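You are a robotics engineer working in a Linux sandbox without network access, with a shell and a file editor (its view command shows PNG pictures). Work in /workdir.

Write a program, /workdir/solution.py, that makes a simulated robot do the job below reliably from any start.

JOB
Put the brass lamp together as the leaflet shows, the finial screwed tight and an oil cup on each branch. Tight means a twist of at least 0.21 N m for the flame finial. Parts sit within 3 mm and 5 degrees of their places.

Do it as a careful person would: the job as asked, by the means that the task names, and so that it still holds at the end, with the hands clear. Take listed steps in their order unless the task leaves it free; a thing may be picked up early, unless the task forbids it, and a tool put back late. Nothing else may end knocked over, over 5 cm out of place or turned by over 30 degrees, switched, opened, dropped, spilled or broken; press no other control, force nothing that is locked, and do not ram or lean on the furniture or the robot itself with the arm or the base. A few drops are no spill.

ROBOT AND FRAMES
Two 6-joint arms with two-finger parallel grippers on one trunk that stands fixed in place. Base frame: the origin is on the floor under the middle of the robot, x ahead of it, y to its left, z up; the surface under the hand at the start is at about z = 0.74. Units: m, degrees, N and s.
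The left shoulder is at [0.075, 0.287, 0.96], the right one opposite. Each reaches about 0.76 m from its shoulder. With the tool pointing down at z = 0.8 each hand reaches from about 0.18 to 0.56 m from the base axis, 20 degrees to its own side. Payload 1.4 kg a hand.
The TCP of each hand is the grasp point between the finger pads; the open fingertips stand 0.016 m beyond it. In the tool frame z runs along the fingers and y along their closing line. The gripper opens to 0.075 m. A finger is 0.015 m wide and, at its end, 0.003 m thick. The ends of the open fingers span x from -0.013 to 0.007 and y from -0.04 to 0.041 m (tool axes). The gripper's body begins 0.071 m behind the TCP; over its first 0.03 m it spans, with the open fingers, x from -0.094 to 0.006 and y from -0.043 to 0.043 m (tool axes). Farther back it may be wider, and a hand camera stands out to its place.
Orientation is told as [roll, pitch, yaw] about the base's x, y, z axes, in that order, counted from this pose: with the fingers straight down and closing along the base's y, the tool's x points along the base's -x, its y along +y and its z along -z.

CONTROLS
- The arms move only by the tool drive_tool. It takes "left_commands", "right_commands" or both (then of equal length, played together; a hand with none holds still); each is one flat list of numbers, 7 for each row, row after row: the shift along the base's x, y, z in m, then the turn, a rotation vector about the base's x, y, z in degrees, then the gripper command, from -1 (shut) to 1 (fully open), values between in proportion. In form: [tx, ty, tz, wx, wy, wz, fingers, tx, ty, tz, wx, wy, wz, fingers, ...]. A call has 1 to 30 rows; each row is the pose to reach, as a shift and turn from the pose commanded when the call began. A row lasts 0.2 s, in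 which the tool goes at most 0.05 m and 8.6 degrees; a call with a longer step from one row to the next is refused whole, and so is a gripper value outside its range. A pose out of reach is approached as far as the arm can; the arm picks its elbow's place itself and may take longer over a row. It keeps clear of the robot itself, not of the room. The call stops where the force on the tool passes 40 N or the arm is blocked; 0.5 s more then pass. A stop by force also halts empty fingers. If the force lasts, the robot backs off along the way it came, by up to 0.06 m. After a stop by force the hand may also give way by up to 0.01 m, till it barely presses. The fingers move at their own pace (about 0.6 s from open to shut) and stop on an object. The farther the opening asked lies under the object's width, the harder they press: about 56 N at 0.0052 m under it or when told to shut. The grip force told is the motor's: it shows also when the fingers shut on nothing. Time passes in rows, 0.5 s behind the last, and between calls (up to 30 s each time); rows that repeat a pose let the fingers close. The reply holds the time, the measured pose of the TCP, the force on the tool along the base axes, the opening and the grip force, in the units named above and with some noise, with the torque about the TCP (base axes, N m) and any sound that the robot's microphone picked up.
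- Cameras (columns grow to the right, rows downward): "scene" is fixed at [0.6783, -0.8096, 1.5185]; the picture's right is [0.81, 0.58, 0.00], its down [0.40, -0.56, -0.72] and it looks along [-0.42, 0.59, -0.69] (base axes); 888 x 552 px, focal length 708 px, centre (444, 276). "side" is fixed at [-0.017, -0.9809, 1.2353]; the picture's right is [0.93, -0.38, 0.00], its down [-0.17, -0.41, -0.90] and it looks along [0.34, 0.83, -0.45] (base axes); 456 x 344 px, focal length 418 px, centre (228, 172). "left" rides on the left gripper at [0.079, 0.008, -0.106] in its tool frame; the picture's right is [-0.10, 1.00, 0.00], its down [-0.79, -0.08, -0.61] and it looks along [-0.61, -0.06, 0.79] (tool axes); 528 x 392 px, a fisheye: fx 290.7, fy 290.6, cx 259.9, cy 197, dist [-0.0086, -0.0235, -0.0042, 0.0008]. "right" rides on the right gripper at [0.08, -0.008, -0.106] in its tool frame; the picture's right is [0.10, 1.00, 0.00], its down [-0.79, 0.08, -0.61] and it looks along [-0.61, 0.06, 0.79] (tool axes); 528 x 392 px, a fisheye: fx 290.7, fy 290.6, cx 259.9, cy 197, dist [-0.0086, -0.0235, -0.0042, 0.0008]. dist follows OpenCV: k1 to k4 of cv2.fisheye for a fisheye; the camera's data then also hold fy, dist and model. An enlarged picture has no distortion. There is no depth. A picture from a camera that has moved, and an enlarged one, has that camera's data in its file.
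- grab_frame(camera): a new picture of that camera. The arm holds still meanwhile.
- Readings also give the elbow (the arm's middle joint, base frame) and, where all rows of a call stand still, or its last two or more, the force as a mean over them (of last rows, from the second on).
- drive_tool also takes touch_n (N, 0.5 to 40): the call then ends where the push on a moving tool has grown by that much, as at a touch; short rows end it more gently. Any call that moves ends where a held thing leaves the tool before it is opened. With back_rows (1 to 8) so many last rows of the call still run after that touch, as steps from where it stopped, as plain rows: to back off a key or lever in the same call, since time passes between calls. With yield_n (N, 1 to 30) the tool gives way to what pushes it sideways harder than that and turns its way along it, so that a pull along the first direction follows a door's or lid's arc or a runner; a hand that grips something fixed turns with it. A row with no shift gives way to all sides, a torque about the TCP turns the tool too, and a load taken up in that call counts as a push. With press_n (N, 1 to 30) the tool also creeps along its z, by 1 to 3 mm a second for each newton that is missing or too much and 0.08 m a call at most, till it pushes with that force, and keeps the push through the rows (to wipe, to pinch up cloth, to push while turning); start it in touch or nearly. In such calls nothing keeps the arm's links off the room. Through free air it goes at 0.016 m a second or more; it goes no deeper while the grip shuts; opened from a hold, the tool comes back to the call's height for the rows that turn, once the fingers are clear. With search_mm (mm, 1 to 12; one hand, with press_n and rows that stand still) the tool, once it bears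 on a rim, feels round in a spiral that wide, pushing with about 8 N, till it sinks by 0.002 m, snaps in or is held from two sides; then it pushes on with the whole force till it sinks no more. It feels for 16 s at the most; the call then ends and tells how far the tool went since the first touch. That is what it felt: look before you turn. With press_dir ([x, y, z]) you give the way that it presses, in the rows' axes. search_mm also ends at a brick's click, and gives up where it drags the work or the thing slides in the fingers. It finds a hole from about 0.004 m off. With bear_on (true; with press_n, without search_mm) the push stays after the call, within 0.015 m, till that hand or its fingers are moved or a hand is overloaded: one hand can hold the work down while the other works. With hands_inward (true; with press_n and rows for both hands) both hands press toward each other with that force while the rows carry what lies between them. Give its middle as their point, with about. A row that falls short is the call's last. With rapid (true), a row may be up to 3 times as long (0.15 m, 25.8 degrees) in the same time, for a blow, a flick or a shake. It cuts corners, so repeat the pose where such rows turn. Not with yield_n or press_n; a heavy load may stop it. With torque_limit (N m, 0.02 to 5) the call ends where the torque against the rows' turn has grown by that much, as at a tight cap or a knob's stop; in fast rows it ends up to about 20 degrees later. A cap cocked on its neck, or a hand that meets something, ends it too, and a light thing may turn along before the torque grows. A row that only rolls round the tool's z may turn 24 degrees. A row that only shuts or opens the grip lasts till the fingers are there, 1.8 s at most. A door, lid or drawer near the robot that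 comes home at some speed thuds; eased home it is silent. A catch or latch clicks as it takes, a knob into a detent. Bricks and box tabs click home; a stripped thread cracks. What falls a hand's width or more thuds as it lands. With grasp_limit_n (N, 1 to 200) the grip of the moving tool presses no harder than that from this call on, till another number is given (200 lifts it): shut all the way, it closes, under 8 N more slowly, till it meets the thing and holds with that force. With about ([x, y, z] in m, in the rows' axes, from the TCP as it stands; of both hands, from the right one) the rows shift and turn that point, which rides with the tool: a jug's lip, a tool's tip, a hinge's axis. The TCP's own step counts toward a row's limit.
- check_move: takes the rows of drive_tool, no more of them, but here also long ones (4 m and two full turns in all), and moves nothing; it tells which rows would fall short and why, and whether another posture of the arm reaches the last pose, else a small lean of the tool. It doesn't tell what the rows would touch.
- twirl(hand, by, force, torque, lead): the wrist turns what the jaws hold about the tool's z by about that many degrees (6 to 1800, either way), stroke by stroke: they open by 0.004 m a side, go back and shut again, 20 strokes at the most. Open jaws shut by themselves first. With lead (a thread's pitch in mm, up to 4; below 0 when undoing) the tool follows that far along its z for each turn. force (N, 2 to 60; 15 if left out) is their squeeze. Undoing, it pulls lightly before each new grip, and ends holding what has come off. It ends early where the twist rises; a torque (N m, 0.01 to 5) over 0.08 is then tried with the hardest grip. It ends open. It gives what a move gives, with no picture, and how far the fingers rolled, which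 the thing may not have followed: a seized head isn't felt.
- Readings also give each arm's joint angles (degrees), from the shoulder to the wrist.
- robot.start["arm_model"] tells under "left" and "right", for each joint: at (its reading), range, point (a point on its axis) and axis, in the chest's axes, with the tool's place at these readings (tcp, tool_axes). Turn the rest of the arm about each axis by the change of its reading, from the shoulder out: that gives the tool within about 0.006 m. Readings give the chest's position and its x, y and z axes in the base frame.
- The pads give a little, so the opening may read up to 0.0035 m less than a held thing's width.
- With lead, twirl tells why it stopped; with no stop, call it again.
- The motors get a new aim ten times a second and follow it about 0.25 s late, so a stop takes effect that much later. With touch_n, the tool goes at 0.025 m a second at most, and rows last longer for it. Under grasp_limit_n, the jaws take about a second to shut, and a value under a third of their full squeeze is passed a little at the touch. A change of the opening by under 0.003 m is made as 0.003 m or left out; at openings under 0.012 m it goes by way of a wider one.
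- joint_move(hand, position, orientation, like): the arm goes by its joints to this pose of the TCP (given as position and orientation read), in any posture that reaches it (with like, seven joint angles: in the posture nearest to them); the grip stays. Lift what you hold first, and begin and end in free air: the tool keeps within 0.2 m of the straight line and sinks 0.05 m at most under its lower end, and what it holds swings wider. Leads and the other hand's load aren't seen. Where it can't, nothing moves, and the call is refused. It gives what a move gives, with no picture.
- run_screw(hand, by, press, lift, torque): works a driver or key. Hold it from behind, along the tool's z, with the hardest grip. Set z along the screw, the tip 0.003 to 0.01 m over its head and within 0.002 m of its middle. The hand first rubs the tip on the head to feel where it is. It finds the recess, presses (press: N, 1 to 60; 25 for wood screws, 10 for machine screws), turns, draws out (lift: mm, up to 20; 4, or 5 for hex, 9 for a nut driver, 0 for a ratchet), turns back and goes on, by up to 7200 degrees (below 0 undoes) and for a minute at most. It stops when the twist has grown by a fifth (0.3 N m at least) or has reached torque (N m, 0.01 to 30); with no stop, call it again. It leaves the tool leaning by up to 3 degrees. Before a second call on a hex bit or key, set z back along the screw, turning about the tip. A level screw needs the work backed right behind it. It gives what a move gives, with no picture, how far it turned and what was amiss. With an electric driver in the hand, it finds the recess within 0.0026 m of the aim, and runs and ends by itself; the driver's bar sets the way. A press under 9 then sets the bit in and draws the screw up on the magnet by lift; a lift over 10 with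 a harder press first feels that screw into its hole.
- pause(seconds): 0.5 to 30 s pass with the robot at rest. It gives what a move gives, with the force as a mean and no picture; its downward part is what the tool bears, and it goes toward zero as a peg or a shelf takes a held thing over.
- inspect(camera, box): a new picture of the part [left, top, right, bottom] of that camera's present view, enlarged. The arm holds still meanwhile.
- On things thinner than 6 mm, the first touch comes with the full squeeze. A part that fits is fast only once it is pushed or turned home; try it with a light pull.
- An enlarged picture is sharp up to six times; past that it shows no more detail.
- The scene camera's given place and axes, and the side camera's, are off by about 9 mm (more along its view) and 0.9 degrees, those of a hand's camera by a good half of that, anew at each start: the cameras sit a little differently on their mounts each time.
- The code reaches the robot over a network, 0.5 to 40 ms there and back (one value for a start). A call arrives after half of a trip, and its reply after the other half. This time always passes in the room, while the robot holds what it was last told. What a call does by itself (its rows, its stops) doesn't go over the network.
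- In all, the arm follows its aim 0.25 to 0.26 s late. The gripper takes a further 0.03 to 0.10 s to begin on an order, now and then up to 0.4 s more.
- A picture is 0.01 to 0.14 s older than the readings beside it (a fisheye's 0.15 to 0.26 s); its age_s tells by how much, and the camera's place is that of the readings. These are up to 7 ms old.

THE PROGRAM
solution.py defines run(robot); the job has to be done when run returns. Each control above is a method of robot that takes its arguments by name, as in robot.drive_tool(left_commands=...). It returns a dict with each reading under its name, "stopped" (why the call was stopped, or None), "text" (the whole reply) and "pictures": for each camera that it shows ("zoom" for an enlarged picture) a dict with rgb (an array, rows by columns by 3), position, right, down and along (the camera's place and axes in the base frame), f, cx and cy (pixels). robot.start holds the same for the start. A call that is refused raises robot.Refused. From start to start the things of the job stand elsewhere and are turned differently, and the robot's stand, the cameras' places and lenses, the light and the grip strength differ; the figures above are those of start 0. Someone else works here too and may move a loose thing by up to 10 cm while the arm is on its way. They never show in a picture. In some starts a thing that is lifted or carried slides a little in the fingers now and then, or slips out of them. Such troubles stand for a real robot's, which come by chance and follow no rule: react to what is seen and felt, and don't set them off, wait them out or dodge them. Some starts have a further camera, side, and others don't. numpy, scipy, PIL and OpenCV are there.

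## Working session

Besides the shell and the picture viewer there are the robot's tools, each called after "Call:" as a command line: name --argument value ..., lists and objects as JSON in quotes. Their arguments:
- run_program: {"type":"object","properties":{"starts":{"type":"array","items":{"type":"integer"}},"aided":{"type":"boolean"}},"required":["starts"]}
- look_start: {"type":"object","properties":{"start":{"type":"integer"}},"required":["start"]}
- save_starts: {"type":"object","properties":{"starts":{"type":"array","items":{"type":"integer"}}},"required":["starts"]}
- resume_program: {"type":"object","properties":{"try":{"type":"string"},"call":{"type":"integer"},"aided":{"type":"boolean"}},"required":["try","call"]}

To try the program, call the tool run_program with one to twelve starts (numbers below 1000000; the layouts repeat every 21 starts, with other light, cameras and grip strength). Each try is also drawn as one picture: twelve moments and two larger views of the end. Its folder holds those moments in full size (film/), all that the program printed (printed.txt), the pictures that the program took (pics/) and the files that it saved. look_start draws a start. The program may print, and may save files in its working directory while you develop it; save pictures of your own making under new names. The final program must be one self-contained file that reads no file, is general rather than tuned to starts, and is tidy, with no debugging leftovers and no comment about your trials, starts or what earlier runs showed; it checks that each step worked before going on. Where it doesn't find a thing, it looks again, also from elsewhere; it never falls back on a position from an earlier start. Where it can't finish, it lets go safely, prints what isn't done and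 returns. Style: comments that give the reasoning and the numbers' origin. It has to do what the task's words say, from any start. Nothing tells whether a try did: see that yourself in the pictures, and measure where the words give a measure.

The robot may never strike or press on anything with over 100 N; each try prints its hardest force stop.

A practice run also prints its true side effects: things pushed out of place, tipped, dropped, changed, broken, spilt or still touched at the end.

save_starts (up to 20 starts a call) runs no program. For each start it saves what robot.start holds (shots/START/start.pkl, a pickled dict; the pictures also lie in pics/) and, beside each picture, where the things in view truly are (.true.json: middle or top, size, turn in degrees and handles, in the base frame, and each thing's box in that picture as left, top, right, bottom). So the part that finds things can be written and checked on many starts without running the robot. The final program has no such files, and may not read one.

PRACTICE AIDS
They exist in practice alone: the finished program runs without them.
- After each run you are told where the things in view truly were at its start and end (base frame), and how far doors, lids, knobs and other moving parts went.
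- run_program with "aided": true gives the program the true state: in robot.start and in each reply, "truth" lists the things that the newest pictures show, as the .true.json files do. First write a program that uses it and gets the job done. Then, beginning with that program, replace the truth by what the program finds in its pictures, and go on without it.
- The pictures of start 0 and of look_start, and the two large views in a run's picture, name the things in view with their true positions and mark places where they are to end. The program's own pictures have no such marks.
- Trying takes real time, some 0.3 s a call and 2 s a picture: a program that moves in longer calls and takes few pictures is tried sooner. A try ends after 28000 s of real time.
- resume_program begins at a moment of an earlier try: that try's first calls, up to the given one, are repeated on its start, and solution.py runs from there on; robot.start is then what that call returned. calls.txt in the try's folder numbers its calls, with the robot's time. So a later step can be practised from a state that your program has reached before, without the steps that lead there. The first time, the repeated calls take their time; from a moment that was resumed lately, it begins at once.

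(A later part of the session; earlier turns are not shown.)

```bash
cd /workdir; cat src/moves.py
```

```text
from plan import *


# --- Looking -------------------------------------------------------------------------------------------------

def park(bench, arm):
    if norm(difference(arm.T, arm.home)[:3]) > 0.03:
        travel(bench, arm, arm.home)


def glance(bench, camera, thing, need=0.6):
    """Measure a thing in an enlarged picture: true if it is there, false if not, None if it is out of sight."""
    reach = 3 * np.sqrt(np.trace(bench.belief.spread(thing.frame, bench.cameras[camera], thing.centre)[:3, :3]))
    return bench.measure(bench.snap(camera, thing.centre, thing.shape.radius + 0.008 + reach), thing, need=need)


def face(bench, arm, at, subjects, worker=None, poses=()):
    """Put the hand where its camera sees the subjects (things, with the shapes to look for) round a point.

    Beside a working arm it looks across that arm's own view, as things will be at the first of the poses
    which that arm is to take, and keeps clear of all of them."""
    azimuth, dip, distance = (a.ravel() for a in np.meshgrid(np.arange(-180, 180, 12), (5, 20, 35, 50, 65),
                                                             (0.22, 0.27, 0.33, 0.42)))
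    # The point is put 14 degrees off the fingers' direction: well above the fingertips in the picture.
    R, sight = tilted(azimuth, 76 - dip), tilted(azimuth, 90 - dip)[..., 2]
    T = pose(R, at - sight * distance[:, None] - R @ arm.camera.local[:3, 3])
    bound, space = strain(arm, T) + 5 * distance + np.abs(dip - 28) / 60, Space(bench, arm)
    if worker:
        centres, radii = worker.balls(worker.reach(np.array([worker.T, *poses]))[0])
        space.other = np.vstack(centres), np.tile(radii, len(centres))
        now, worker.T = worker.T, poses[0]
        bound += 2 * (unit(sight * [1, 1, 0]) @ unit((at - worker.camera.T[:3, 3]) * [1, 1, 0])) ** 2
    targets = [(shape, thing.T, None, bench.screen(arm.camera, thing, arms=[worker] * bool(worker))) for thing, shape in subjects]
    if worker:
        worker.T = now

    def surcharge(batch):
        cost = np.where(space.clearance(arm.reach(T[batch])[0], arm.width) > 0.022, 0, np.inf)
        for k in np.flatnonzero(cost == 0):
            for target in targets:
                trace = Trace(arm.lens, T[batch[k]] @ arm.camera.local, *target)
                cost[k] += 2.5 * (1 - trace.draw() * trace.share) ** 2
        return cost

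    for _ in range(3):
        place = cheapest(bound, surcharge)[1]
        if place is None:
            break
        log('face', arm.side, azimuth[place], dip[place], distance[place])  # DEV
        try:
            return travel(bench, arm, T[place])
        except Trouble:
            bound += 3 * (norm(T[:, :3, 3] - T[place][:3, 3]) < 0.08)


def whole(*things):
    return [(thing, thing.shape) for thing in things]


def compare(bench, subjects, cameras):
    """Measure things in the same pictures, where the errors of cameras and arms cancel.

    Gives, for each camera and thing, whether it was found (1), missed (-1) or out of sight (0)."""
    middles = np.array([apply(thing.T, shape.centre) for thing, shape in subjects])
    at = middles.mean(0)
    radius = max(norm(middle - at) + shape.radius for middle, (_, shape) in zip(middles, subjects))
    found = []
    for camera in cameras:
        view = bench.snap(camera, at, radius + 0.003)
        found.append([{True: 1, False: -1, None: 0}[bench.measure(view, *subject)] for subject in subjects])
    return np.array(found)


# --- Taking a part and putting it down -----------------------------------------------------------------------

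SLIDING = doubt(0.0005, 1)      # how far a part commonly creeps in the fingers on its way


def close_on(arm, thing, G, pad):
    """Shut the fingers on a thing, which they centre between them."""
    arm.grip(0.0, 200)
    off = apply(inv(arm.T), apply(thing.T @ G, pad))[1]
    thing.frame.put(shifted(thing.T, -off * arm.T[:3, 1]), doubt(0, 0), arm)
    arm.held, arm.pad, arm.span = thing, pad, max(arm.width, 0.001)
    arm.slipped(doubt([0.0015, 0.0008, 0.0015], [2.5, 4, 2.5], arm.T[:3, :3]))


def lift_off(bench, arm):
    """Raise the held part straight up till it is clear of the rod or of any peg. False if it does not come.

    Each step aims 0.012 m over where the hand is, so it pulls with about 6 N: too little to lift the lamp."""
    thing, foot = arm.held, bench.fitted('foot')[0].T
    place = apply(inv(foot), thing.T[:3, 3])
    rise = max((ROD + 0.012 - place[2]) * (thing.kind in LEVELS and norm(place[:2]) < 0.015), 0.02 if thing.kind in PEGS else 0.01)
    goal, stalls = arm.T[2, 3] + rise, 0
    with suppress(Trouble):
        while stalls < 2:
            before, up = arm.T[2, 3], shifted(arm.T, 0.012 * UP)
            if before > goal - 0.003:
                return True
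            arm.follow([*shifted(up, circle(0.002, 0, 8)[:8 * stalls]), up], 0.006, free=False)
            stalls = stalls + 1 if arm.T[2, 3] < before + 0.005 else 0
            log('   lift', (arm.T[2, 3] - before) * 1000, (goal - arm.T[2, 3]) * 1000, arm.force)  # DEV
    return False


def abandon(arm):
    """Count the hand as empty. What it held has to be found anew."""
    arm.held.frame.put(arm.held.T, doubt(0.01, 10))
    arm.held.lost, arm.held = True, None


def take(bench, arm, thing, k):
    """Take the thing off the table with its grip number k, and measure how it sits in the fingers."""
    grips = Grips.of(thing.kind)
    G, width, pad = grips.T[k], grips.width[k], grips.pad[k]
    thing.failures.append((arm, G))
    on_lamp = thing.centre[2] > TABLE + 0.04
    thing.origin = thing.origin if on_lamp else thing.T
    park(bench, bench.other(arm))
    arm.grip(grips.opening[k])
    travel(bench, arm, standoff(thing.T @ G, 0.05))
    for by, within in ((0.012, 0.003), (0.0, 0.001)):
        thing.frame.loosen(resting(0.0005, 0 if thing.kind in ROUND else 0.5))
        if not glance(bench, arm.side, thing):
            thing.lost = True
            raise Trouble(f'the {thing.kind} is not where it was')
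        arm.settle(standoff(thing.T @ G, by), within, 3)
    log('before close', difference(arm.T, thing.T @ G) * 1000)  # DEV
    if norm(difference(arm.T, thing.T @ G)[:3]) > 0.005:
        raise Trouble(f'the fingers do not get round the {thing.kind}')
    DEV.width = width  # DEV
    close_on(arm, thing, G, pad)
    log('closed', arm.width * 1000, width * 1000)  # DEV
    if not 0.45 * width - 0.002 < arm.width < width + 0.006:
        abandon(arm)
        let_go(bench, arm)
        raise Trouble(f'the fingers missed the {thing.kind}')
    if on_lamp and not lift_off(bench, arm):
        abandon(arm)
        let_go(bench, arm)
        raise Trouble(f'the {thing.kind} is stuck on the lamp')
    thing.fitting, raised = None, shifted(arm.T, 0.012 * UP)
    arm.follow([raised, standoff(raised, 0.04)], 0.01)
    if not glance(bench, arm.side, thing):
        raise Trouble(f'the {thing.kind} is not in the fingers as it should be')
    log('in hand', arm.width * 1000, difference(thing.frame.local, inv(G)) * [1e3, 1e3, 1e3, 57, 57, 57])  # DEV


def let_go(bench, arm, spare=SPARES[0]):
    """Open the fingers as far as there is room, and draw them away."""
    space = Space(bench, arm)
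    widths = opened(arm.width, np.linspace(spare, 0.003, 4))
    gap = space.clearance(np.tile(arm.q, (4, 1)), widths, floor=0.005)
    arm.held = None
    arm.relax()
    arm.grip(widths[np.argmax(np.minimum(gap, 0.002))])
    withdraw(bench, arm)


def put_down(bench, arm, poses, extra=0.0):
    """Set the held thing down in the best of the poses; if it is held too badly for those, where it came from."""
    thing, extra = arm.held, np.append(extra + np.zeros(len(poses)), np.max(extra) + 3)
    poses = np.vstack([poses, thing.origin[None]])
    try:
        spot = poses[best_seat(bench, arm, Spots(poses, extra, drop=0.007))]
    except Trouble:     # the hand would meet the table first, so the part has to fall a little way
        spot = poses[best_seat(bench, arm, Spots(poses, extra, drop=0.04))]
    centres, radii = hand_balls(spot @ inv(thing.frame.local), opened(arm.width))
    raised = shifted(spot, max(TABLE - 0.004 - (centres[:, 2] - radii).min(), 0) * UP)
    log('put down', thing.kind, spot[:3, 3] * 100, heading(spot[:3, 0]), spot[2, :3])  # DEV
    park(bench, bench.other(arm))
    travel(bench, arm, standoff(raised @ inv(thing.frame.local), 0.045))
    arm.slipped(SLIDING)
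    glance(bench, arm.side, thing)
    arm.follow([shifted(raised, 0.012 * UP) @ inv(thing.frame.local)])
    # The table is felt: the arm's height is known to a millimetre or two only.
    with suppress(Trouble):
        for height in (0.004, -0.001, -0.006, -0.01):
            arm.follow([shifted(raised, height * UP) @ inv(thing.frame.local)], 0.003, free=False)
            log('   down', height * 1000, difference(thing.T, raised) * 1000, arm.force)  # DEV
            if thing.T[2, 3] - raised[2, 3] > height + 0.0045:
                break
    thing.frame.put(shifted(spot, (thing.T - spot)[:3, 3] * [1, 1, 0]), resting(0.003, 0 if thing.kind in ROUND else 4) + TEETER * (thing.kind in LYING))
    let_go(bench, arm)
    thing.lost = not glance(bench, arm.side, thing)


def relief(thing, spread):
    """A function that gives the height of a part's top at places, or the most within so many cells of them."""
    skin, cell = thing.skin(), 0.0025
    corner = skin[:, :2].min(0) - 5 * cell
    i, j = np.rint((skin[:, :2] - corner) / cell).astype(int).T
    heights = np.zeros((j.max() + 6, i.max() + 6))
    np.maximum.at(heights, (j, i), skin[:, 2])
    heights = cv2.dilate(heights, np.ones((2 * spread + 1,) * 2))
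    return lambda places: sample(heights, (places[..., :2] - corner) / cell)


def rake_strokes(bench, thing, out, length):
    """The cost, the arm and the first pose of each arm's best stroke that draws a part against a direction."""
    grid = np.arange(-0.06, 0.06, 0.004)
    tips = np.array([(x, y, 0) for x in grid for y in grid]) + [*thing.centre[:2], TABLE + 0.004]
    tips = tips[cKDTree(thing.skin()[:, :2]).query(tips[:, :2])[0] < 0.035]
    wide, narrow, finger = relief(thing, 1), relief(thing, 0), FINGER_BALLS[FINGER_BALLS[:, 2] > -0.02]

    def rise(top, T):
        """How far the finger has to rise to lie on the part."""
        centres = apply(T, finger[:, :3] * [1, 0, 1])
        return np.maximum(top(centres) - centres[..., 2] + 2 * finger[:, 3], 0).max(-1)

    for arm in bench.arms:
        azimuth = heading(thing.centre - SHOULDER[arm.side])
        if angle(out, turn(UP, azimuth)[:, 0]) > 80:        # a finger that is pushed tip first digs into the table
            continue
        R = np.array([tilted(azimuth + aside, tilt) @ turn(UP, roll)
                      for aside in (-15, 0, 15) for tilt in (35, 42, 48, 53, 57) for roll in (-90, -70, 70, 90)])
        T, space = pose(R, tips[:, None] - R @ [0, 0, 0.016]).reshape(-1, 4, 4), Space(bench, arm, [thing], other=False)
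        T = T[np.isfinite(strain(arm, T))]
        # Best is a finger that comes down beside the part, has much of it to climb, and draws through its middle.
        start = rise(wide, T)
        hook = np.min([np.max([rise(narrow, shifted(T, side * np.cross(UP, out) - s * out)) for s in (0.008, 0.015, 0.022)], 0)
                       for side in (-0.003, 0.003)], 0) - start
        bound = (start / 0.005 + 4 * np.exp(-hook / 0.004) + np.abs((apply(T, [0, 0, 0.016]) - thing.centre) @ np.cross(UP, out)) / 0.025
                 + sum(strain(arm, shifted(T, by)) for by in (0, 0.035 * UP, -length * out)) / 3 + thing.failed(arm, inv(thing.T) @ T))

        def surcharge(batch):
            way = 0.04 * UP, 0 * UP, -length / 2 * out, -length * out, 0.04 * UP - length * out
            q = arm.reach(np.array([shifted(T[batch], by) for by in way]))[0]
            return crowding(space.clearance(q, 0.0, floor=0.008).min(0), 0.003)

        cost, place = cheapest(bound, surcharge, 5, 400)
        if place:
            log('      stroke', arm.side, cost, start[place] * 1000, hook[place] * 1000, out)  # DEV
            yield cost, arm, T[place]


def best_rake(bench, thing):
    """A stroke down a free lane, toward a place at which the part would be better to take; or None."""
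    skin, others = thing.skin()[::10, :2], np.vstack([other.skin() for other in bench.things if other is not thing])
    others = cKDTree(others[others[:, 2] < TABLE + 0.03, :2])
    lengths, lanes, best = np.arange(0, 0.165, 0.01), [], (np.inf,)
    for out in circle(1, 0, 24):
        shifts = -np.outer(lengths, out)
        room = others.query(skin + shifts[:, None, :2])[0].min(1)
        far = np.min([norm((thing.centre + shifts - shoulder)[:, :2]) for shoulder in SHOULDER.values()], 0)
        free = np.flatnonzero((np.minimum.accumulate(room) > min(0.012, room[0] - 0.002)) & (far < far[0] - 0.015))
        ends = [(Way(bench, thing, Spots(there[None]), there, 6, 200).cost / 3 + 8 * lengths[k] + 10 * max(far[k] - 0.6, 0), lengths[k])
                for k in free[::-5] for there in [shifted(thing.T, shifts[k])]]
        lanes += [(*min(ends), out)] if ends else []
    for worth, length, out in sorted(lanes, key=lambda lane: lane[0]):
        if worth + 0.8 < best[0]:
            for cost, arm, T in rake_strokes(bench, thing, out, min(length, 0.06) + 0.02):
                best = min(best, (worth + cost, arm, T, out, min(length, 0.06) + 0.02), key=lambda stroke: stroke[0])
    return best[1:]


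def rake(bench, thing, arm, T, out, length):
    """Draw a part nearer that no grip can reach. With the camera turned to the side the hand can lie lower,
    and the tip of the shut fingers then gets 0.06 m farther than a pinch does."""
    log('RAKE', thing.kind, arm.side, T[:3, 3] * 100, T[2, :3], out, length * 1000)  # DEV
    hold = inv(thing.T) @ T
    thing.failures.append((arm, hold))
    park(bench, bench.other(arm))
    arm.grip(0.0)
    travel(bench, arm, shifted(T, 0.05 * UP - 0.02 * unit((T[:3, 3] - SHOULDER[arm.side]) * [1, 1, 0])))
    thing.lost = True
    if glance(bench, arm.side, thing):
        T = shifted(T, (thing.T @ hold - T)[:3, 3] * [1, 1, 0])
        arm.follow([shifted(T, 0.035 * UP)])
        arm.follow([shifted(T, -0.003 * UP)], 0.005, free=False)
        log('   raking', difference(arm.T, T) * 1000, arm.force)  # DEV
        arm.follow([shifted(T, -0.003 * UP - length * out)], 0.005, free=False)
        log('   raked', difference(arm.T, T) * 1000, arm.force)  # DEV
        arm.follow([shifted(arm.T, 0.04 * UP)], 0.008, free=False)
        thing.frame.put(shifted(thing.T, (0.02 - length) * out), resting(0.015, 30))


# --- Fitting a part ------------------------------------------------------------------------------------------

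class Fitting:
    """A held part on its way down to its seat."""

    def __init__(self, bench, arm, seats):
        j = best_seat(bench, arm, seats)
        self.bench, self.arm, self.thing, self.seats = bench, arm, arm.held, seats
        self.holder, self.place, self.depth = seats.holders[j], seats.places[j], seats.depth
        self.kind, self.aside = self.thing.kind, np.zeros(3)
        self.threads = self.kind in STACK[:-1]      # whether it goes down the rod
        self.below = self.holder if self.kind in PEGS else bench.fitted(STACK[STACK.index(self.kind) - 1])[0]
        self.subjects = [*whole(self.thing), (self.holder, self.holder.shape if self.kind in PEGS else SHAPE['tip'])]
        if self.kind == 'finial':   # little of the rod shows over the bead
            self.subjects.insert(0, *whole(self.below))
        self.cameras = [arm.side, bench.other(arm).side]
        self.thing.fitting = self

    def hand(self, height):
        """The tool's pose with the part so high above its seat."""
        return shifted(self.holder.T @ shifted(self.place, height * UP) @ inv(self.thing.frame.local), self.aside)

    def off(self):
        return difference(self.thing.T, self.holder.T @ self.place)

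    def look(self):
        """Measure the part against its seat. If no camera finds both, the hands may not be where they seem."""
        bench, mine = self.bench, np.array([thing is self.thing for thing, _ in self.subjects])
        for again in (False, True):
            found = compare(bench, self.subjects, self.cameras)
            if min(found[:, mine].min(), found[:, ~mine].max(1).min()) < 1:
                found = np.vstack([found, compare(bench, self.subjects, ['scene'])])
            part, seat = found[:, mine].max(1), found[:, ~mine].max(1)
            if np.minimum(part, seat).max() == 1 or again and found.min() == 0 and part.any() and seat.any():
                break
            if again:
                raise Trouble(f'the {self.kind} and its seat are not both to be seen')
            log('NO PAIR', found.ravel())  # DEV
            for arm in bench.arms:
                arm.mistrust(0.03)
                arm.loosen(9 * PLAY)
        log('off', self.off() * [1e3, 1e3, 1e3, 57, 57, 57], 'sd', np.sqrt(np.diag(self.bench.belief.spread(self.thing.frame, self.holder.frame, self.thing.T[:3, 3]))) * [1e4, 1e4, 1e4, 570, 570, 570])  # DEV

    def approach(self):
        bench, arm, low = self.bench, self.arm, self.hand(self.depth * (self.kind == 'finial'))
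        travel(bench, arm, self.hand(self.depth + 0.02))
        mouth = apply(self.holder.T @ self.place, [0, 0, self.depth * (self.kind != 'branch')])
        face(bench, bench.other(arm), mouth, self.subjects + whole(self.below) * self.threads, arm,
             [self.hand(self.depth + 0.003), swung(low, arm.pad, self.seats.swing(low, arm.pad))])
        self.take_bearings(SLIDING)

    def take_bearings(self, sliding):
        """The rod looks much the same at any height, so the cameras first find the part that is on it."""
        self.arm.slipped(sliding)
        if self.threads:
            compare(self.bench, whole(self.below), self.cameras)
        self.look()

    def line_up(self):
        """Hold the part 3 mm over the mouth, till fresh pictures show it there. Each move of the arm
        scatters by about 0.6 mm, so it is no use asking for much less."""
        self.aside = np.zeros(3)
        for _ in range(4):
            self.arm.settle(self.hand(self.depth + 0.003), 0.001)
            self.arm.slipped(SLIDING / 9)
            self.look()
            if norm(self.off()[:2]) < 0.0012 and self.off()[2] < self.depth + 0.005:
                break

    def sink(self, height, stir=0.0):
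        """Aim the part at a height above its seat, rubbing it round a circle of radius stir on the way."""
        round_trip = shifted(self.hand(height), circle(stir, 0, 10)[[*range(10), 0]]) if stir else []
        self.arm.follow([*round_trip, self.hand(height)], 0.01 if stir else 0.002, free=False)
        log('   sink', height * 1000, stir * 1000, self.off() * [1e3, 1e3, 1e3, 57, 57, 57], self.arm.force)  # DEV

    def work_down(self, height, stirs=(0.002, 0.0035, 0.0035)):
        """Take the part down to that height, feeling for the way where it catches; false if it stays caught.

        It is never aimed more than 7 mm under where it is, so the soft arm presses with 3 or 4 N at most."""
        left = list(stirs)
        while self.off()[2] > height + 0.0015:
            before = self.off()[2]
            aim = max(before - 0.007, height - 0.003)
            self.sink(aim)
            while self.off()[2] > max(before - 0.003, height + 0.0015):
                if not left:
                    return False
                self.sink(aim, left.pop(0))
        return True

    def enter(self):
        """Get the part well on its way: on the rod, past the step where the thread ends, 14 mm down. The
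        finial drops 3.5 mm before it meets the thread, and there it stands by itself."""
        way_in = {'branch': 0.008, 'cup': 0.006, 'finial': 0.003}.get(self.kind, 0.02)
        for _ in range(4):
            self.line_up()
            if self.work_down(max(self.depth - way_in, 0.001)):
                if self.kind != 'finial':
                    return
                self.arm.slipped(SLIDING)
                self.look()
                if self.off()[2] < self.depth - 0.0015 and norm(self.off()[:2]) < 0.002:
                    return
            if not lift_off(self.bench, self.arm):      # what is held fast has found its way in after all
                return
            for arm in self.bench.arms:
                arm.loosen(4 * PLAY)
            self.take_bearings(9 * SLIDING)
        raise Trouble(f'the {self.kind} does not go on')

    def lower(self):
        """Let a part down the rod as far as the hand can go. Before the rod's tip meets the palm, the hand
        swings down round its pinch, in a grip so light that the part stays upright."""
        arm, space = self.arm, Space(self.bench, self.arm)
        swing, done = self.seats.swing(self.hand(0), arm.pad), 0.0

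        def go(height, degrees):
            T = swung(self.hand(height), arm.pad, degrees)
            q, room = arm.reach(T)
            if room < 1 or space.clearance(q, arm.width) < 0.001:
                return False
            arm.follow([T], 0.008, free=False)
            error = difference(arm.T, T)
            log('   lowered', height * 1000, degrees, error * 1000, arm.force)  # DEV
            self.aside += 0.6 * error[:3] * [1, 1, 0]   # where the rod pushes the hand, it gives way
            return error[2] < 0.007 and norm(error[3:]) < 0.05

        for height in np.linspace(self.off()[2], -0.001, int(self.off()[2] / 0.018) + 2)[1:]:
            if swing > 3 and not done and self.seats.swing(self.hand(height - 0.005), arm.pad) > 0 and self.kind != 'ring':
                arm.grip(0.0, 14)
                done = swing
            if not go(height, done):
                break

    def press(self):
        """Push a branch or a cup home."""
        self.work_down(0.001)
        for beyond in (0.006, 0.014):
            self.sink(-beyond, 0.0015)
            if self.off()[2] < 0.0005:
                break

    def suppose(self, height=0.0, yaw=0.0, more=0.0):
        """Take the part to be at rest so high over its seat. The finial stands on top of its thread."""
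        height += (self.depth - 0.0035) * (self.kind == 'finial')
        rest, cov = self.seats.rest(self.holder, shifted(self.place, height * UP) @ pose(turn(UP, yaw)))
        self.thing.frame.put(rest, cov + more, self.holder.frame)

    def confirm(self, thorough=False):
        """Look for the part on its seat, then hanging over it. It ends up fitted, to be taken anew, or lost."""
        thing, wide = self.thing, doubt([0.002, 0.002, 0.005], 8)
        guesses = [(0, 0, 0), (0, 0, wide)]
        if thorough:
            period = SYMMETRY.get(self.kind, 180 * (self.kind == 'finial'))
            guesses += [(0, yaw, wide) for yaw in np.arange(24, period - 10, 24)]
            guesses += [(-0.005 if self.kind == 'finial' else self.depth - 0.014 * self.threads, 0, wide)]
        for guess in guesses:
            self.suppose(*guess)
            thing.lost = True
            if witnessed(self.bench, thing, self.below):
                thing.lost, thing.fitted = False, self.seated()
                break
        if not thing.fitted:
            thing.frame.put(thing.T, doubt(0.002, 2))
        elif self.threads:      # it rests on the part below, which tells its place better than pictures do
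            T = self.holder.T @ pose(turn(UP, heading(thing.frame.local[:3, 0])), self.place[:3, 3])
            self.bench.belief.learn(thing.frame, self.holder.frame, T, np.linalg.inv(doubt(0.0003, [0.3, 0.3, 99])), np.zeros(6))

    def seated(self):
        """Whether the part is within the 3 mm and 5 degrees of the task. The finial has its thread still to go.

        Some error of sight is allowed for: sideways a part that is down has no play to speak of, and on the
        rod it either slides home or hangs at the end of the thread, 10 mm or more too high."""
        local = self.thing.frame.local
        room = [0.0045, 0.0045, 0.011 if self.kind == 'finial' else 0.0055 if self.threads else 0.0027]
        log('seated', self.kind, (local[:3, 3] - self.place[:3, 3]) * 1000, angle(local[:3, 2], UP))  # DEV
        return norm((local[:3, 3] - self.place[:3, 3]) / room) < 1 and angle(local[:3, 2], UP) < 5.5

    def release(self):
        """Let go, and see whether the part sits on its seat."""
        self.suppose()
        self.thing.lost = True
        let_go(self.bench, self.arm)
        self.confirm()
        if not self.thing.fitted:
            raise Trouble(f'the {self.kind} is not on its seat')

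    def run(self):
        try:
            self.approach()
            self.enter()
        except Trouble:
            log('ENTERING FAILED', self.arm.holds(), self.off() * 1000)  # DEV
            if norm(self.off()[:2]) > 0.015 or self.arm.holds() and lift_off(self.bench, self.arm):
                raise
        # From here on, a part that leaves the fingers is guided to its seat.
        with suppress(Trouble):
            if self.arm.holds() and self.kind != 'finial':
                self.press() if self.kind in PEGS else self.lower()
        self.release()


def witnessed(bench, thing, below):
    """Whether the cameras see a part on the lamp where it is thought to be; in doubt, a hand looks closely."""
    found = compare(bench, whole(below, thing), bench.cameras)[:, 1]
    if found.sum() < 2:
        face(bench, min(bench.arms, key=lambda arm: norm(SHOULDER[arm.side] - thing.centre)), thing.centre, whole(thing))
        found = np.r_[found, compare(bench, whole(below, thing), SIDES)[:, 1]]
    log('witnessed', thing.kind, found)  # DEV
    return found.sum() > 0
```

```bash
cd /workdir; cat src/job.py; cat src/main.py
```

```text
from turns import *
from finding import *


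# --- The job -------------------------------------------------------------------------------------------------

YAWS = turn(UP, np.arange(0, 360, 15.0))
SOCKETS = pose(turn(UP, np.arange(0, 360, 90.0))) @ pose(p=[0.0185, 0, 0.018])
PIN = [0.06, 0, 0.0217]     # where a cup sits on its branch
TRIES = 12      # at one step, counting those that only make it possible


def seats_for(bench, kind):
    """The free places on the lamp for a part of this kind."""
    taken = bench.fitted(kind)
    if kind == 'branch':
        places = [T for T in SOCKETS if all(norm(T[:2, 3] - other.frame.local[:2, 3]) > 0.01 for other in taken)]
        return Seats(kind, bench.fitted('ring') * len(places), places)
    if kind == 'cup':
        free = [branch for branch in bench.fitted('branch') if all(cup.frame.parent is not branch.frame for cup in taken)]
        return Seats(kind, [branch for branch in free for _ in YAWS], np.tile(pose(YAWS, PIN), (len(free), 1, 1)))
    return Seats(kind, bench.fitted('foot') * len(YAWS), pose(YAWS, [0, 0, LEVELS[kind]]))


def lamp_to_be(bench, kind):
    """Points of the lamp as it will stand when a part of this kind is due, its branches turned any way."""
    clouds = [np.zeros((0, 3))]
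    for earlier in dict.fromkeys(ORDER[:ORDER.index(kind) + (kind in PEGS)]):
        places = pose(p=[0, 0, LEVELS.get(earlier, LEVELS['ring'])])
        if earlier in PEGS:
            places = places @ pose(YAWS) @ SOCKETS[0] @ pose(p=np.multiply(PIN, earlier == 'cup'))
        clouds.append(apply(bench.fitted('foot')[0].T @ places, SHAPE[earlier].skin()[::8]).reshape(-1, 3))
    return np.vstack(clouds)


@contextmanager
def supposing(bench, points=np.zeros((0, 3)), ring=0.0):
    """Plan as if these points were in the way, too, and the ring were turned by so many degrees."""
    frame = bench.fitted('ring')[0].frame if ring else bench.fitted('foot')[0].frame
    before = bench.clutter, frame.local
    bench.clutter, frame.local = np.vstack([bench.clutter, points]), frame.local @ pose(turn(UP, ring))
    try:
        yield
    finally:
        bench.clutter, frame.local = before


def free_spots(bench, thing, count=10):
    """So many free places on the table near the arms, each with the thing turned and laid in all ways."""
    foot = bench.fitted('foot')[0].T[:3, 3]
    others = np.vstack([bench.clutter] + [t.skin() for t in bench.things if t is not thing])
    room = cKDTree(others[:, :2]).query(PLACES[:, :2])[0] - thing.shape.radius
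    margin = -(PLACES[:, :2] @ bench.ground[:, :2].T + bench.ground[:, 2]).max(1) - thing.shape.radius / 2
    far = norm((PLACES[:, None] - np.array(list(SHOULDER.values())))[..., :2])
    cost = (np.exp(-room / 0.02) * 3 + 50 * (room < 0.012) + np.exp(-margin / 0.01) + np.exp((0.15 - norm(PLACES - foot)) / 0.02)
            + np.exp((far.min(1) - 0.52) / 0.04) + np.exp((0.27 - far.min(1)) / 0.03))
    chosen = []
    for k in range(count):
        handy = (far.max(1) - 0.58, far[:, 0] - 0.5, far[:, 1] - 0.5)[k % 3]     # for both arms, or for one
        chosen.append(PLACES[np.argmin(cost + np.minimum(np.exp(handy / 0.03), 4))])
        cost = cost + 9 * (norm(PLACES - chosen[-1]) < 0.06)
    yaws = turn(UP, np.arange(0, 360, 30.0))
    poses = [laid(thing.kind, rest, yaws, place) for place in chosen for rest in RESTS[thing.kind][:PUT_WAYS.get(thing.kind, 1)]]
    return np.vstack(poses)


def shift_part(bench, thing, seats, direct=np.inf):
    """Move a part on the table to where it is better to take for the seats; false if nothing is gained."""
    spots = free_spots(bench, thing, 4 if seats and direct < np.inf else 10)
    onward = np.zeros(len(spots))
    if seats:
        alike = 12 if thing.kind in ROUND else 1
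        onward = np.repeat([Way(bench, thing, seats, T, FAIR + 2, 120).cost for T in spots[::alike]], alike)
    way = Way(bench, thing, Spots(spots, 2 * onward, drop=0.002))
    log('RELAY', thing.kind, direct, onward.min(), way.cost, way.arm and (way.arm.side, onward[way.seat]))  # DEV
    if not way.arm or onward[way.seat] > direct - 0.8:
        return False
    take(bench, way.arm, thing, way.grip)
    put_down(bench, way.arm, spots, 2 * onward)
    thing.failures.pop()
    return True


def neighbours(bench, thing):
    """The loose parts that may be in the hand's way at this one, the nearest first."""
    def apart(other):
        return norm(other.centre - thing.centre) - other.shape.radius

    return sorted((t for t in bench.things if t.kind in ORDER and not t.fitted and t is not thing and apart(t) < 0.13), key=apart)


def effort(bench, thing, ignore=()):
    return Way(bench, thing, Spots(thing.T[None], ignore=ignore)).cost


def ease(bench, thing):
    """Make a part easier to take: clear a neighbour away if that is what it needs, else rake it nearer."""
    others = neighbours(bench, thing)
    crowded = effort(bench, thing, others) < min(effort(bench, thing) - 0.5, FAIR + 1)
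    stroke = () if crowded else best_rake(bench, thing)
    if stroke:
        return rake(bench, thing, *stroke)
    if not any(shift_part(bench, other, None) for other in sorted(others, key=lambda t: round(min(effort(bench, thing, [t]), 9)))):
        raise Trouble(f'the {thing.kind} is out of reach')


def fetch(bench, thing):
    """Bring a part nearer if it would be hard to take once the lamp has grown."""
    for _ in range(8):
        try:
            find_all(bench)
            with supposing(bench, lamp_to_be(bench, thing.kind)):
                cost = effort(bench, thing, neighbours(bench, thing))
            log('fetch', thing.kind, cost)  # DEV
            if cost < FAIR + 1:
                return
            DEV.save(bench)  # DEV
            if not shift_part(bench, thing, None):
                ease(bench, thing)
        except Trouble as trouble:
            log('TROUBLE', trouble)  # DEV
            recover(bench)


def ring_turns(bench):
    """Turns of the ring to think of, the smallest first. It is led by a branch, so it needs one."""
    return sorted(range(-160, 181, 20), key=abs) if 0 < len(bench.fitted('branch')) < 4 else [0]


def advance(bench, kind):
    """Take one step toward fitting a part of this kind: fit it, or make that possible."""
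    seats, best = seats_for(bench, kind), (np.inf, None, None, 0)
    for degrees in ring_turns(bench):
        toll = 0.5 * bool(degrees) + abs(degrees) / 250
        with supposing(bench, ring=degrees):
            for thing in bench.loose(kind):
                way = Way(bench, thing, seats, limit=best[0] - toll)
                best = (way.cost + toll, thing, way, degrees) if way.arm else best
        if best[0] < toll + 1.6:
            break
    cost, thing, way, degrees = best
    log('PLAN', kind, cost, way and (way.arm.side, way.grip, way.seat), degrees)  # DEV
    if way is None or way.cost > FAIR:
        anywhere = seats
        if len(ring_turns(bench)) > 1:
            anywhere = Seats(kind, bench.fitted('ring') * 12, pose(YAWS[::2]) @ SOCKETS[0], ignore=bench.fitted(kind))
        for other in sorted(bench.loose(kind), key=lambda t: t is not thing):
            if shift_part(bench, other, anywhere, way.cost if way else np.inf):
                return
    if way is None:
        return ease(bench, min(bench.loose(kind), key=lambda t: effort(bench, t, neighbours(bench, t))))
    if degrees:
        return turn_ring(bench, degrees)
    take(bench, way.arm, thing, way.grip)
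    try:
        fitting = Fitting(bench, way.arm, seats)
    except Trouble:     # it sits in the fingers otherwise than planned
        return put_down(bench, way.arm, free_spots(bench, thing))
    fitting.run()


def aim_branches(bench):
    """Turn the ring so that all four pins are in reach, as it will not turn once the finial is tight."""
    grips, costs = Grips.of('cup'), []
    plain = np.flatnonzero((grips.cost < 0.3) & (grips.T[:, 2, 2] < -0.65) & (grips.T[:, 2, 0] < 0.3))
    turns = range(-45, 45, 10)
    for degrees in (0, *turns):
        with supposing(bench, lamp_top(bench), degrees):
            spaces, worst = [Space(bench, arm, other=False) for arm in bench.arms], 0
            for branch in bench.fitted('branch'):
                seats, cost = Seats('cup', [branch] * 6, pose(YAWS[:6], PIN)), 9
                T, pads = seats.poses @ grips.T[plain, None], grips.pad[plain]
                for space in spaces:
                    cost = cheapest(seats.bound(space.arm, T, pads[:, None]),
                                    lambda i, j: seats.surcharge(space, T[i, j], pads[i], 0.047), cost)[0]
                worst = max(worst, cost)
        costs.append(worst + 0.4 * bool(degrees))
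        if costs[0] < 0.8:
            break
    log('AIM', np.array(costs))  # DEV
    bench.aimed = True
    turn_ring(bench, (0, *turns)[np.argmin(costs)])


def lamp_top(bench):
    foot = bench.fitted('foot')[0].T
    return np.vstack([apply(foot @ pose(p=[0, 0, LEVELS[kind]]), SHAPE[kind].skin()) for kind in ('bowl', 'bead', 'finial')])


def recover(bench):
    """After a mishap: put down what is held, note what has slipped, and get the hands into the open."""
    for arm in sorted(bench.arms, key=lambda arm: arm.held is None):
        for attempt in range(3):
            with suppress(Trouble):
                arm.relax()
                if arm.holds() and lift_off(bench, arm):
                    put_down(bench, arm, free_spots(bench, arm.held))
                stuck = arm.holds()
                if arm.held:
                    abandon(arm)
                if stuck or attempt or Space(bench, arm).clearance(arm.q, arm.width) < 0.01:
                    let_go(bench, arm, 0.004)
                park(bench, arm)
                break


def follow_lamp(bench):
    """After a mishap, make sure of where the lamp stands: it is loose, and may have been pushed or turned."""
    foot, = bench.fitted('foot')
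    marks = [foot, *bench.fitted('bowl'), *bench.fitted('dish')]
    for arm in bench.arms:
        arm.mistrust(0.003)
    foot.frame.loosen(resting(0.004, 0))
    for camera in ('scene', *SIDES):
        if camera in SIDES:
            face(bench, bench.arms[SIDES.index(camera)], foot.centre, whole(foot))
        found = [glance(bench, camera, thing) for thing in marks]
        if False in found and True not in found:
            foot.frame.loosen(resting(0.03, 0))
            log('LAMP MOVED')  # DEV
            found = [glance(bench, camera, thing) for thing in marks]
        if True in found:
            break
    for ring in bench.fitted('ring'):
        ring.frame.loosen(resting(0, 5))
        compare(bench, whole(ring, *bench.fitted('branch')), [camera])


def check_lamp(bench):
    """Look the finished lamp over, with the hands clear. A cup that has come off is put on again."""
    for arm in bench.arms:
        park(bench, arm)
    for cup in bench.fitted('cup'):
        for thing in (cup, cup.fitting.holder):
            thing.frame.loosen(doubt(0.0007, 1.5))
        cup.lost = not witnessed(bench, cup, cup.fitting.holder)
        if cup.lost or not cup.fitting.seated():
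            cup.fitted = False
            cup.frame.put(cup.T, doubt(0.002, 2))
            raise Trouble('a cup is not on its seat')
    for arm in bench.arms:
        park(bench, arm)
    bench.checked = True


def steps_left(bench):
    """What is still to do, in the leaflet's order: the name of each step, and how to get on with it."""
    steps = []
    for n, kind in enumerate(ORDER):
        if kind == 'bowl' and not bench.aimed:
            steps.append(('turning the branches into reach', aim_branches))
        if len(bench.fitted(kind)) <= ORDER[:n].count(kind):
            steps.append((f'fitting a {kind}', partial(advance, kind=kind)))
        if kind == 'finial' and not bench.tight:
            steps.append(('tightening the finial', lambda bench: Spanner(bench).run()))
    return steps + [('looking the lamp over', check_lamp)] * (not bench.checked)


def assemble(bench):
    """Work through the steps, putting things right after each mishap, as long as there is headway."""
    for thing in bench.things:
        if bench.fitted('dish'): break  # DEV
        if thing.kind in ORDER:
            fetch(bench, thing)
    tries = Counter()
    while steps_left(bench):
        left = len(steps_left(bench))
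        tries[left] += 1
        if tries[left] > TRIES:
            return
        try:
            DEV.save(bench)  # DEV
            if tries[left] > 1:
                follow_lamp(bench)
            review(bench, Chart(bench, bench.snap('scene')))
            find_all(bench)
            steps_left(bench)[0][1](bench)
        except Trouble as trouble:
            log('TROUBLE', trouble)  # DEV
            tries[left] += TRIES // 3 * isinstance(trouble, Missing)
            recover(bench)
from job import *


def run(robot):
    bench = Bench(robot)
    DEV.bench = bench  # DEV
    try:
        get_ready(bench)
        assemble(bench)
    except Trouble as trouble:
        print(f'Cannot go on: {trouble}.')
    left = [name for name, _ in steps_left(bench)]
    if left:
        recover(bench)
    print('Not done: ' + ', '.join(left) + '.' if left else 'The lamp is together and its finial is tight.')
```

```bash
cd /workdir; cat src/arm.py; sed -n 1,25p src/kin.py
```

```text
from edges import *


# --- The arms ------------------------------------------------------------------------------------------------

# N, going by how far each part bends the arm
WEIGHT = {'dish': 1.8, 'stout': 1.45, 'ring': 3.0, 'slim': 1.2, 'branch': 1.0, 'bowl': 1.9, 'bead': 0.65, 'finial': 0.8, 'cup': 0.7}


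def finger_balls():
    """Balls that fill one finger, as x, y, z, radius in m, with y counted from the middle of the shut jaws."""
    cuts = np.array(DIMS['finger'])[::-1]
    balls = []
    for z in (14.8, 12.5, 9.5, 6, 2, -3, -9, -16, -24, -33, -43, -53):
        front, back, gap, thick = (np.interp(z, cuts[:, 0], cuts[:, k]) for k in range(1, 5))
        r = thick / 2
        count = int((front - back - 2 * r) / max(3, 1.6 * r)) + 2
        balls += [(x, gap + r, z, r) for x in np.linspace(front - r, back + r, count)]
    return np.array(balls) / 1000


FINGER_BALLS = finger_balls()
# The rails and the motor of the gripper, then the camera on its stalk; the task gives the outer measures.
PALM_BALLS = np.array([(x, y, -72, 15) for x in (-81, -56, -31, -6) for y in (-35, -12, 12, 35)]
                      + [(-44, 0, z, 36) for z in (-108, -138, -168)] + [(-82, 0, -105, 20)]
                      + [(x, 0, -117, 10) for x in (0, 16, 32, 48, 64)] + [(85, 0, -115, 20)]) / 1000
TIPS = np.tile(FINGER_BALLS[:, 2] > -0.03, 2)
SHUT_BALLS = np.vstack([FINGER_BALLS, FINGER_BALLS * [1, -1, 1, 1], PALM_BALLS])
JAW = np.r_[np.repeat([0.5, -0.5], len(FINGER_BALLS)), np.zeros(len(PALM_BALLS))]


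def hand_balls(T, width):
    """Centres and radii of the gripper's balls at given poses and openings: the two fingers first."""
    return apply(T, SHUT_BALLS[:, :3]) + (np.asarray(width)[..., None] * JAW)[..., None] * T[..., None, :3, 1], SHUT_BALLS[:, 3]


def link_balls(side, q):
    """Centres and radii of balls round the links, sized from pictures of the robot."""
    _, points, axes = forward(side, q)
    _, shoulder, elbow, knuckle, wrist, _ = np.moveaxis(points, -2, 0)
    balls = [(wrist, 0.042), (wrist - 0.065 * axes[..., 4, :], 0.046), (knuckle, 0.052), (elbow, 0.058)]
    balls += [(elbow + (knuckle - elbow) * t, 0.05) for t in (0.2, 0.4, 0.6, 0.8)]
    balls += [(shoulder + (elbow - shoulder) * t, r) for t, r in ((0, 0.055), (0.27, 0.044), (0.52, 0.042), (0.77, 0.042))]
    return np.stack([c for c, _ in balls], -2), np.array([r for _, r in balls])


def shaded(eye, X, centres, radii):
    """Which of the points the balls hide from the eye."""
    ray, C = X - eye, centres - eye
    t = np.clip(ray @ C.T / (ray * ray).sum(1)[:, None], 0, 1)
    return (norm(ray[:, None] * t[..., None] - C) < radii).any(1)


def home_for(side, eye):
    """A place to wait at, over the rod's height and out to the arm's own side, that hides little from the eye."""
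    s, homes = -MIRROR[side], []
    work = np.array([(x, y, TABLE + z) for x in np.arange(0.33, 0.72, 0.04) for y in np.arange(-0.45, 0.46, 0.04)
                     for z in np.arange(0, 0.01 + 0.2 * (np.hypot(x - 0.48, y) < 0.1), 0.03)])
    for x, y, z, azimuth, tilt in ((0.29, 0.47, 1.02, 35, 25), (0.3, 0.47, 1.2, 35, 60), (0.08, 0.58, 1.02, 88, 25),
                                   (0.25, 0.52, 1.3, 50, 85)):
        T = pose(tilted(azimuth * s, tilt), [x, y * s, z])
        hidden = shaded(eye, work, *hand_balls(T, 0.075)) | shaded(eye, work, *link_balls(side, inverse(side, T)[0]))
        homes.append((hidden.mean() + 0.015 * len(homes), T))
    return min(homes, key=lambda home: home[0])[1]


def between(poses, shift, degrees):
    """The way from the first pose through the others, in steps of at most that shift (m) and turn."""
    rows = []
    for here, ahead in zip(poses, poses[1:]):
        step = difference(ahead, here)
        count = int(max(norm(step[:3]) / shift, np.degrees(norm(step[3:])) / degrees)) + 1
        rows += [nudged(here, step * k / count) for k in range(1, count + 1)]
    return rows


PLAY = doubt(0.0008, 0.2)      # what changes from move to move: twice the scatter seen in free air


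def arm_errors():
    """Mean and covariance of what parts the true tool from its reading, as the hands' cameras measure it.

    Six numbers each: the joints' zeros, a shift and turn of the whole arm at its shoulder, the gripper's seat
    on the wrist, and the play. The wrist's zeros are the large ones, and the shift makes up for most of the
    way that the fourth joint's error carries the tool."""
    mean = np.r_[np.zeros(6), 0.0006, 0, -0.0024, 0, -0.016, 0, 0.0006, -0.0002, -0.0009, np.zeros(9)]
    cov = block_diag(np.diag(np.radians([0.35, 0.35, 0.35, 3, 1.5, 2]) ** 2),
                     doubt([0.002, 0.003, 0.002], [0.12, 0.4, 0.2]), doubt(0.0007, 0.25), PLAY)
    tie = np.eye(24)
    tie[6:9, 3] = 0.231, 0, -0.042
    return mean, tie @ cov @ tie.T


def flex(q):
    """Degrees by which the links bend under their own weight, unseen by the motors; measured likewise."""
    _, lift, bend, nod, tilt, _ = np.moveaxis(np.radians(q), -1, 0)
    pitch, none = lift + bend + nod, 0 * lift
    return np.stack([none, 0.43 * np.sin(lift) + 0.45 * np.sin(lift + bend - FORE_BEND), none,
                     0.67 * np.sin(pitch), -0.58 * np.cos(pitch) * np.cos(tilt), none], -1)


class Arm:
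    """One arm: its motion, and its true tool pose T as the filter's correction of the reading."""
    GIVE = 0.07     # the links bend by this share of what a load or a push takes the motors off their aim
    # Degrees by which each link is measured to trail its aim. In the first joint, which no weight holds to one
    # side, part of that is backlash: the readings do not show it, though it is 2.5 mm at the tool.
    FRICTION, BACKLASH = np.array([0.27, 0.23, 0.23, 0.22, 0.16, 0.15]), 0.15
    STIFFNESS = np.radians([80, 80, 80, 10, 10, 10])    # N m a degree, measured: 3 N bend the arm by 0.02 m
    SAG = np.array([0.5, 0.7, 0.7, 1.5, 1.2, 0.8])      # the most degrees that this leaves unexplained

    def __init__(self, bench, side):
        self.bench, self.side = bench, side
        self.index, self.errors = bench.belief.enrol(self, 24), arm_errors()[0]
        self.loose = slice(self.index.stop - 6, self.index.stop)
        self.mistrust(1)
        self.read = self.command = read_pose(bench.robot.start, side)
        self.swivel = inverse(side, self.read)[0][0]
        self.note(bench.robot.start)
        self.opening, self.sag, self.working = self.width, np.zeros(6), 0.0
        self.held = self.pad = self.span = None
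        self.home = home_for(side, np.array(bench.robot.start['pictures']['scene']['position']))
        self.lens = View(bench.robot.start['pictures'][side])
        self.camera = Frame(bench.belief, self.lens.read, doubt([0.004, 0.004, 0.006], 0.45, self.lens.read[:3, :3]), self)

    def basis(self, q):
        """How each of the errors moves the tool at these joint angles."""
        T, points, axes = forward(self.side, q)
        return np.hstack([np.vstack([np.cross(axes, T[:3, 3] - points).T, axes.T]),
                          lever(T[:3, 3] - SHOULDER[self.side]), np.kron(np.eye(2), T[:3, :3]), np.eye(6)])

    def nudge(self, x):
        self.errors = self.errors + x
        zeros, base, seat, self.slack = self.errors.reshape(4, 6)
        self.zeros, self.seat = np.degrees(zeros) + self.give, nudged(np.eye(4), seat)
        self.base = shifted(about(SHOULDER[self.side], rot(base[3:])), base[:3])
        self.T = self.posed(self.q)

    def motion(self, at):
        J = np.zeros((6, len(self.bench.belief.cov)))
        J[:, self.index] = lever(at - self.T[:3, 3]) @ self.slopes
        return J

    def mistrust(self, share):
        """Add a share of the doubt that there is about the arm's errors at the start."""
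        self.bench.belief.cov[self.index, self.index] += share * arm_errors()[1]

    def loosen(self, cov):
        self.bench.belief.cov[self.loose, self.loose] += cov

    def note(self, reply):
        """Take in a reading. What was learned of the sag and play fades over about 0.1 m or 30 degrees."""
        self.width, self.force = reply[self.side + '_grip_width'], np.array(reply[self.side + '_contact_force'])
        self.twist = reply[self.side + '_ft_torque'][2]
        self.q = inverse(self.side, read_pose(reply, self.side))[0]
        self.give = self.GIVE * np.clip(self.q - inverse(self.side, self.command)[0], -4, 4)
        self.q[0] = self.swivel = np.clip(self.swivel, self.q[0] - self.BACKLASH, self.q[0] + self.BACKLASH)
        before, self.read = self.read, forward(self.side, self.q)[0]
        self.slopes = self.basis(self.q)
        moved = difference(self.read, before)
        moved = norm(moved[:3]) / 0.1 + norm(moved[3:]) / 0.5
        kept = np.exp(-moved)
        self.bench.belief.cov[self.loose] *= kept
        self.bench.belief.cov[:, self.loose] *= kept
        backlash = self.slopes[:, 0] * np.radians(self.BACKLASH) * (min(moved / 0.01, 1) * 0.3 + 0.5 * (1 - kept))
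        self.loosen((1 - kept ** 2) * PLAY + np.outer(backlash, backlash))
        self.nudge(np.r_[np.zeros(18), (kept - 1) * self.errors[18:]])

    def reach(self, T):
        """Joint readings and room left for true tool poses."""
        q, room = inverse(self.side, inv(self.base) @ nudged(T, -self.slack) @ inv(self.seat), self.zeros)
        return q - flex(q), room

    def posed(self, q):
        """True tool poses for joint readings."""
        return nudged(self.base @ forward(self.side, q + flex(q) + self.zeros)[0] @ self.seat, self.slack)

    def balls(self, q=None, width=None):
        """Centres and radii of the balls of the hand and the links, now or at given joint angles."""
        hand = hand_balls(self.T if q is None else self.posed(q), self.width if width is None else width)
        links = link_balls(self.side, (self.q if q is None else q) + self.zeros)
        return np.concatenate([hand[0], apply(self.base, links[0])], -2), np.r_[hand[1], links[1]]

    def droop(self, q):
        """Degrees by which the joints give under the part in the hand, or the twist that it works against."""
        T, points, axes = forward(self.side, q)
        torque = self.working * UP
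        if self.holds():
            middle = apply(T @ self.held.frame.local, self.held.shape.centre)
            torque = WEIGHT[self.held.kind] * np.cross(UP, middle[..., None, :] - points)
        return (axes * torque).sum(-1) / self.STIFFNESS

    def unbent(self):
        """The commanded pose at which the arm would stand as it does, if it touched nothing."""
        return forward(self.side, self.q - self.sag - self.droop(self.q))[0]

    def send(self, rows, **options):
        """One call of the drive, through the poses."""
        bench, steps = self.bench, np.array([difference(T, self.command) for T in rows])
        grip = np.full(len(rows), np.clip(self.opening / 0.0375 - 1, -1, 1))
        order = {self.side + '_commands': np.column_stack([steps[:, :3], np.degrees(steps[:, 3:]), grip]).ravel().tolist()}
        # A row that falls short would move the commanded pose without a word, so the robot is asked first.
        if np.abs(steps).max() > 0.005 and any('short' in key for key in bench.call('check_move', **order)):
            log('SHORT', bench.robot.last['text'], len(rows), self.q, inverse(self.side, rows[-1]))  # DEV
            raise Trouble(f'the {self.side} arm would fall short')
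        reply = bench.call('drive_tool', **order, **options)
        self.command = read_pose(reply, self.side) if reply['stopped'] else rows[-1]
        for arm in bench.arms:
            arm.note(reply)
        if reply['stopped']:
            self.command = self.unbent()
            raise Trouble(f'the {self.side} arm was stopped: {reply["stopped"]}')

    def play(self, poses, **options):
        """Command the poses in turn, in rows that keep within 0.05 m and 8.6 degrees, and come to rest:
        the arm trails by 0.25 s, and a picture may be as much older than its readings."""
        rows = between([self.command, *poses], 0.045, 7.5)
        rows += rows[-1:] * 2
        while rows:
            turns = [norm(difference(T, self.command)[3:]) for T in rows[:30]]
            count = np.argmax(np.append(turns, np.inf) > 2.5)
            self.send(rows[:count], **options)
            rows = rows[count:]
        for _ in range(2):
            behind = difference(self.unbent(), self.command)
            if norm(behind[:3]) < 0.025 and norm(behind[3:]) < 0.12:
                return
            log('astray', self.side, behind * 1000, self.force, self.q)  # DEV
            self.send([self.command] * 5)
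        raise Trouble(f'the {self.side} arm is held up')

    def steer(self, q, free=True):
        """Go through the postures, each joint aimed ahead by its friction and above by its sag.

        The sag is learned only in free air; in touch, what the tool falls short by tells the push."""
        way = np.clip(np.diff(q, axis=0, prepend=[self.q]) / 0.15, -1, 1)
        aims = q - self.sag - self.droop(q) + self.FRICTION * way
        aims[:, 2] = np.maximum(aims[:, 2], 23)     # the elbow is straight at 14 degrees
        for swivel in q[:, 0]:
            self.swivel = np.clip(self.swivel, swivel - self.BACKLASH, swivel + self.BACKLASH)
        self.play(forward(self.side, aims)[0])
        if free:
            behind = self.q - aims[-1] - self.droop(self.q)
            DEV.bend(self, behind, way[-1], len(q))  # DEV
            trust = (0.8 if len(q) > 4 else 0.4) * (np.abs(way[-1]) == 1)
            self.sag += trust * (behind + self.FRICTION * way[-1] - self.sag)
            self.sag = np.clip(np.clip(self.sag, behind - 2 * self.FRICTION, behind + 2 * self.FRICTION), -self.SAG, self.SAG)

    def follow(self, poses, pace=0.015, free=True):
        """Go straight from one true pose to the next, at most pace (m) in a row."""
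        q, room = self.reach(np.array(between([self.T, *poses], pace, 330 * pace)))
        if room.min() < min(-1, room[0]):
            raise Trouble(f'a pose is out of the {self.side} arm\'s reach')
        self.steer(q, free)

    def settle(self, T, within, tries=4):
        """Go to a pose close by, and again if the tool is not within so many m of it.

        A tool that stays well off touches something: what it falls short by is then no sag to be learned."""
        sag, misses = self.sag.copy(), [np.inf]
        for _ in range(tries):
            error = difference(T, self.T)
            if norm(error[:3]) < within and norm(error[3:]) < 0.008 + within * 4:
                return
            self.follow([T])
            misses.append(norm(difference(T, self.T)[:3]))
            if misses[-1] > max(0.003, 0.75 * misses[-2]):
                self.sag = sag
                log('      blocked', difference(T, self.T) * 1000, self.force)  # DEV
                return
            log('      settle', difference(T, self.T) * 1000, self.sag * 10)  # DEV

    def holds(self):
        """Whether the fingers still stand about as far apart as when they took the thing."""
        return self.held is not None and self.width > 0.6 * self.span

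    def slipped(self, cov):
        """Allow for the held part having moved round the pinch."""
        J = lever(self.held.T[:3, 3] - apply(self.T, self.pad))
        self.held.frame.loosen(J @ cov @ J.T)

    def relax(self):
        """Stop pushing: aim the arm at where it is."""
        self.working = 0.0
        self.steer(self.q[None], free=False)

    def grip(self, opening, force=None):
        """Set the opening; with a force, shut on a thing."""
        if opening and self.holds():
            raise Trouble(f'the {self.side} hand is not free')
        self.opening = opening
        self.play([self.command], **({'grasp_limit_n': force} if force else {}))
import copy
from collections import Counter
from contextlib import contextmanager, suppress
from functools import partial
from itertools import product

import cv2
import numpy as np
from scipy.linalg import block_diag
from scipy.spatial import ConvexHull, cKDTree
from scipy.spatial.transform import Rotation

TABLE = 0.74                        # height of the table top, from the task
UP = np.array([0.0, 0.0, 1.0])
DOWN = np.diag([-1.0, 1.0, -1.0])   # the tool's axes at orientation [0, 0, 0]
SIDES = ('left', 'right')


class Trouble(Exception):
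    """A step did not work out. The caller may try it another way."""


# --- Poses: 4 x 4 matrices, alone or in stacks ---------------------------------------------------------------

def norm(v):
```

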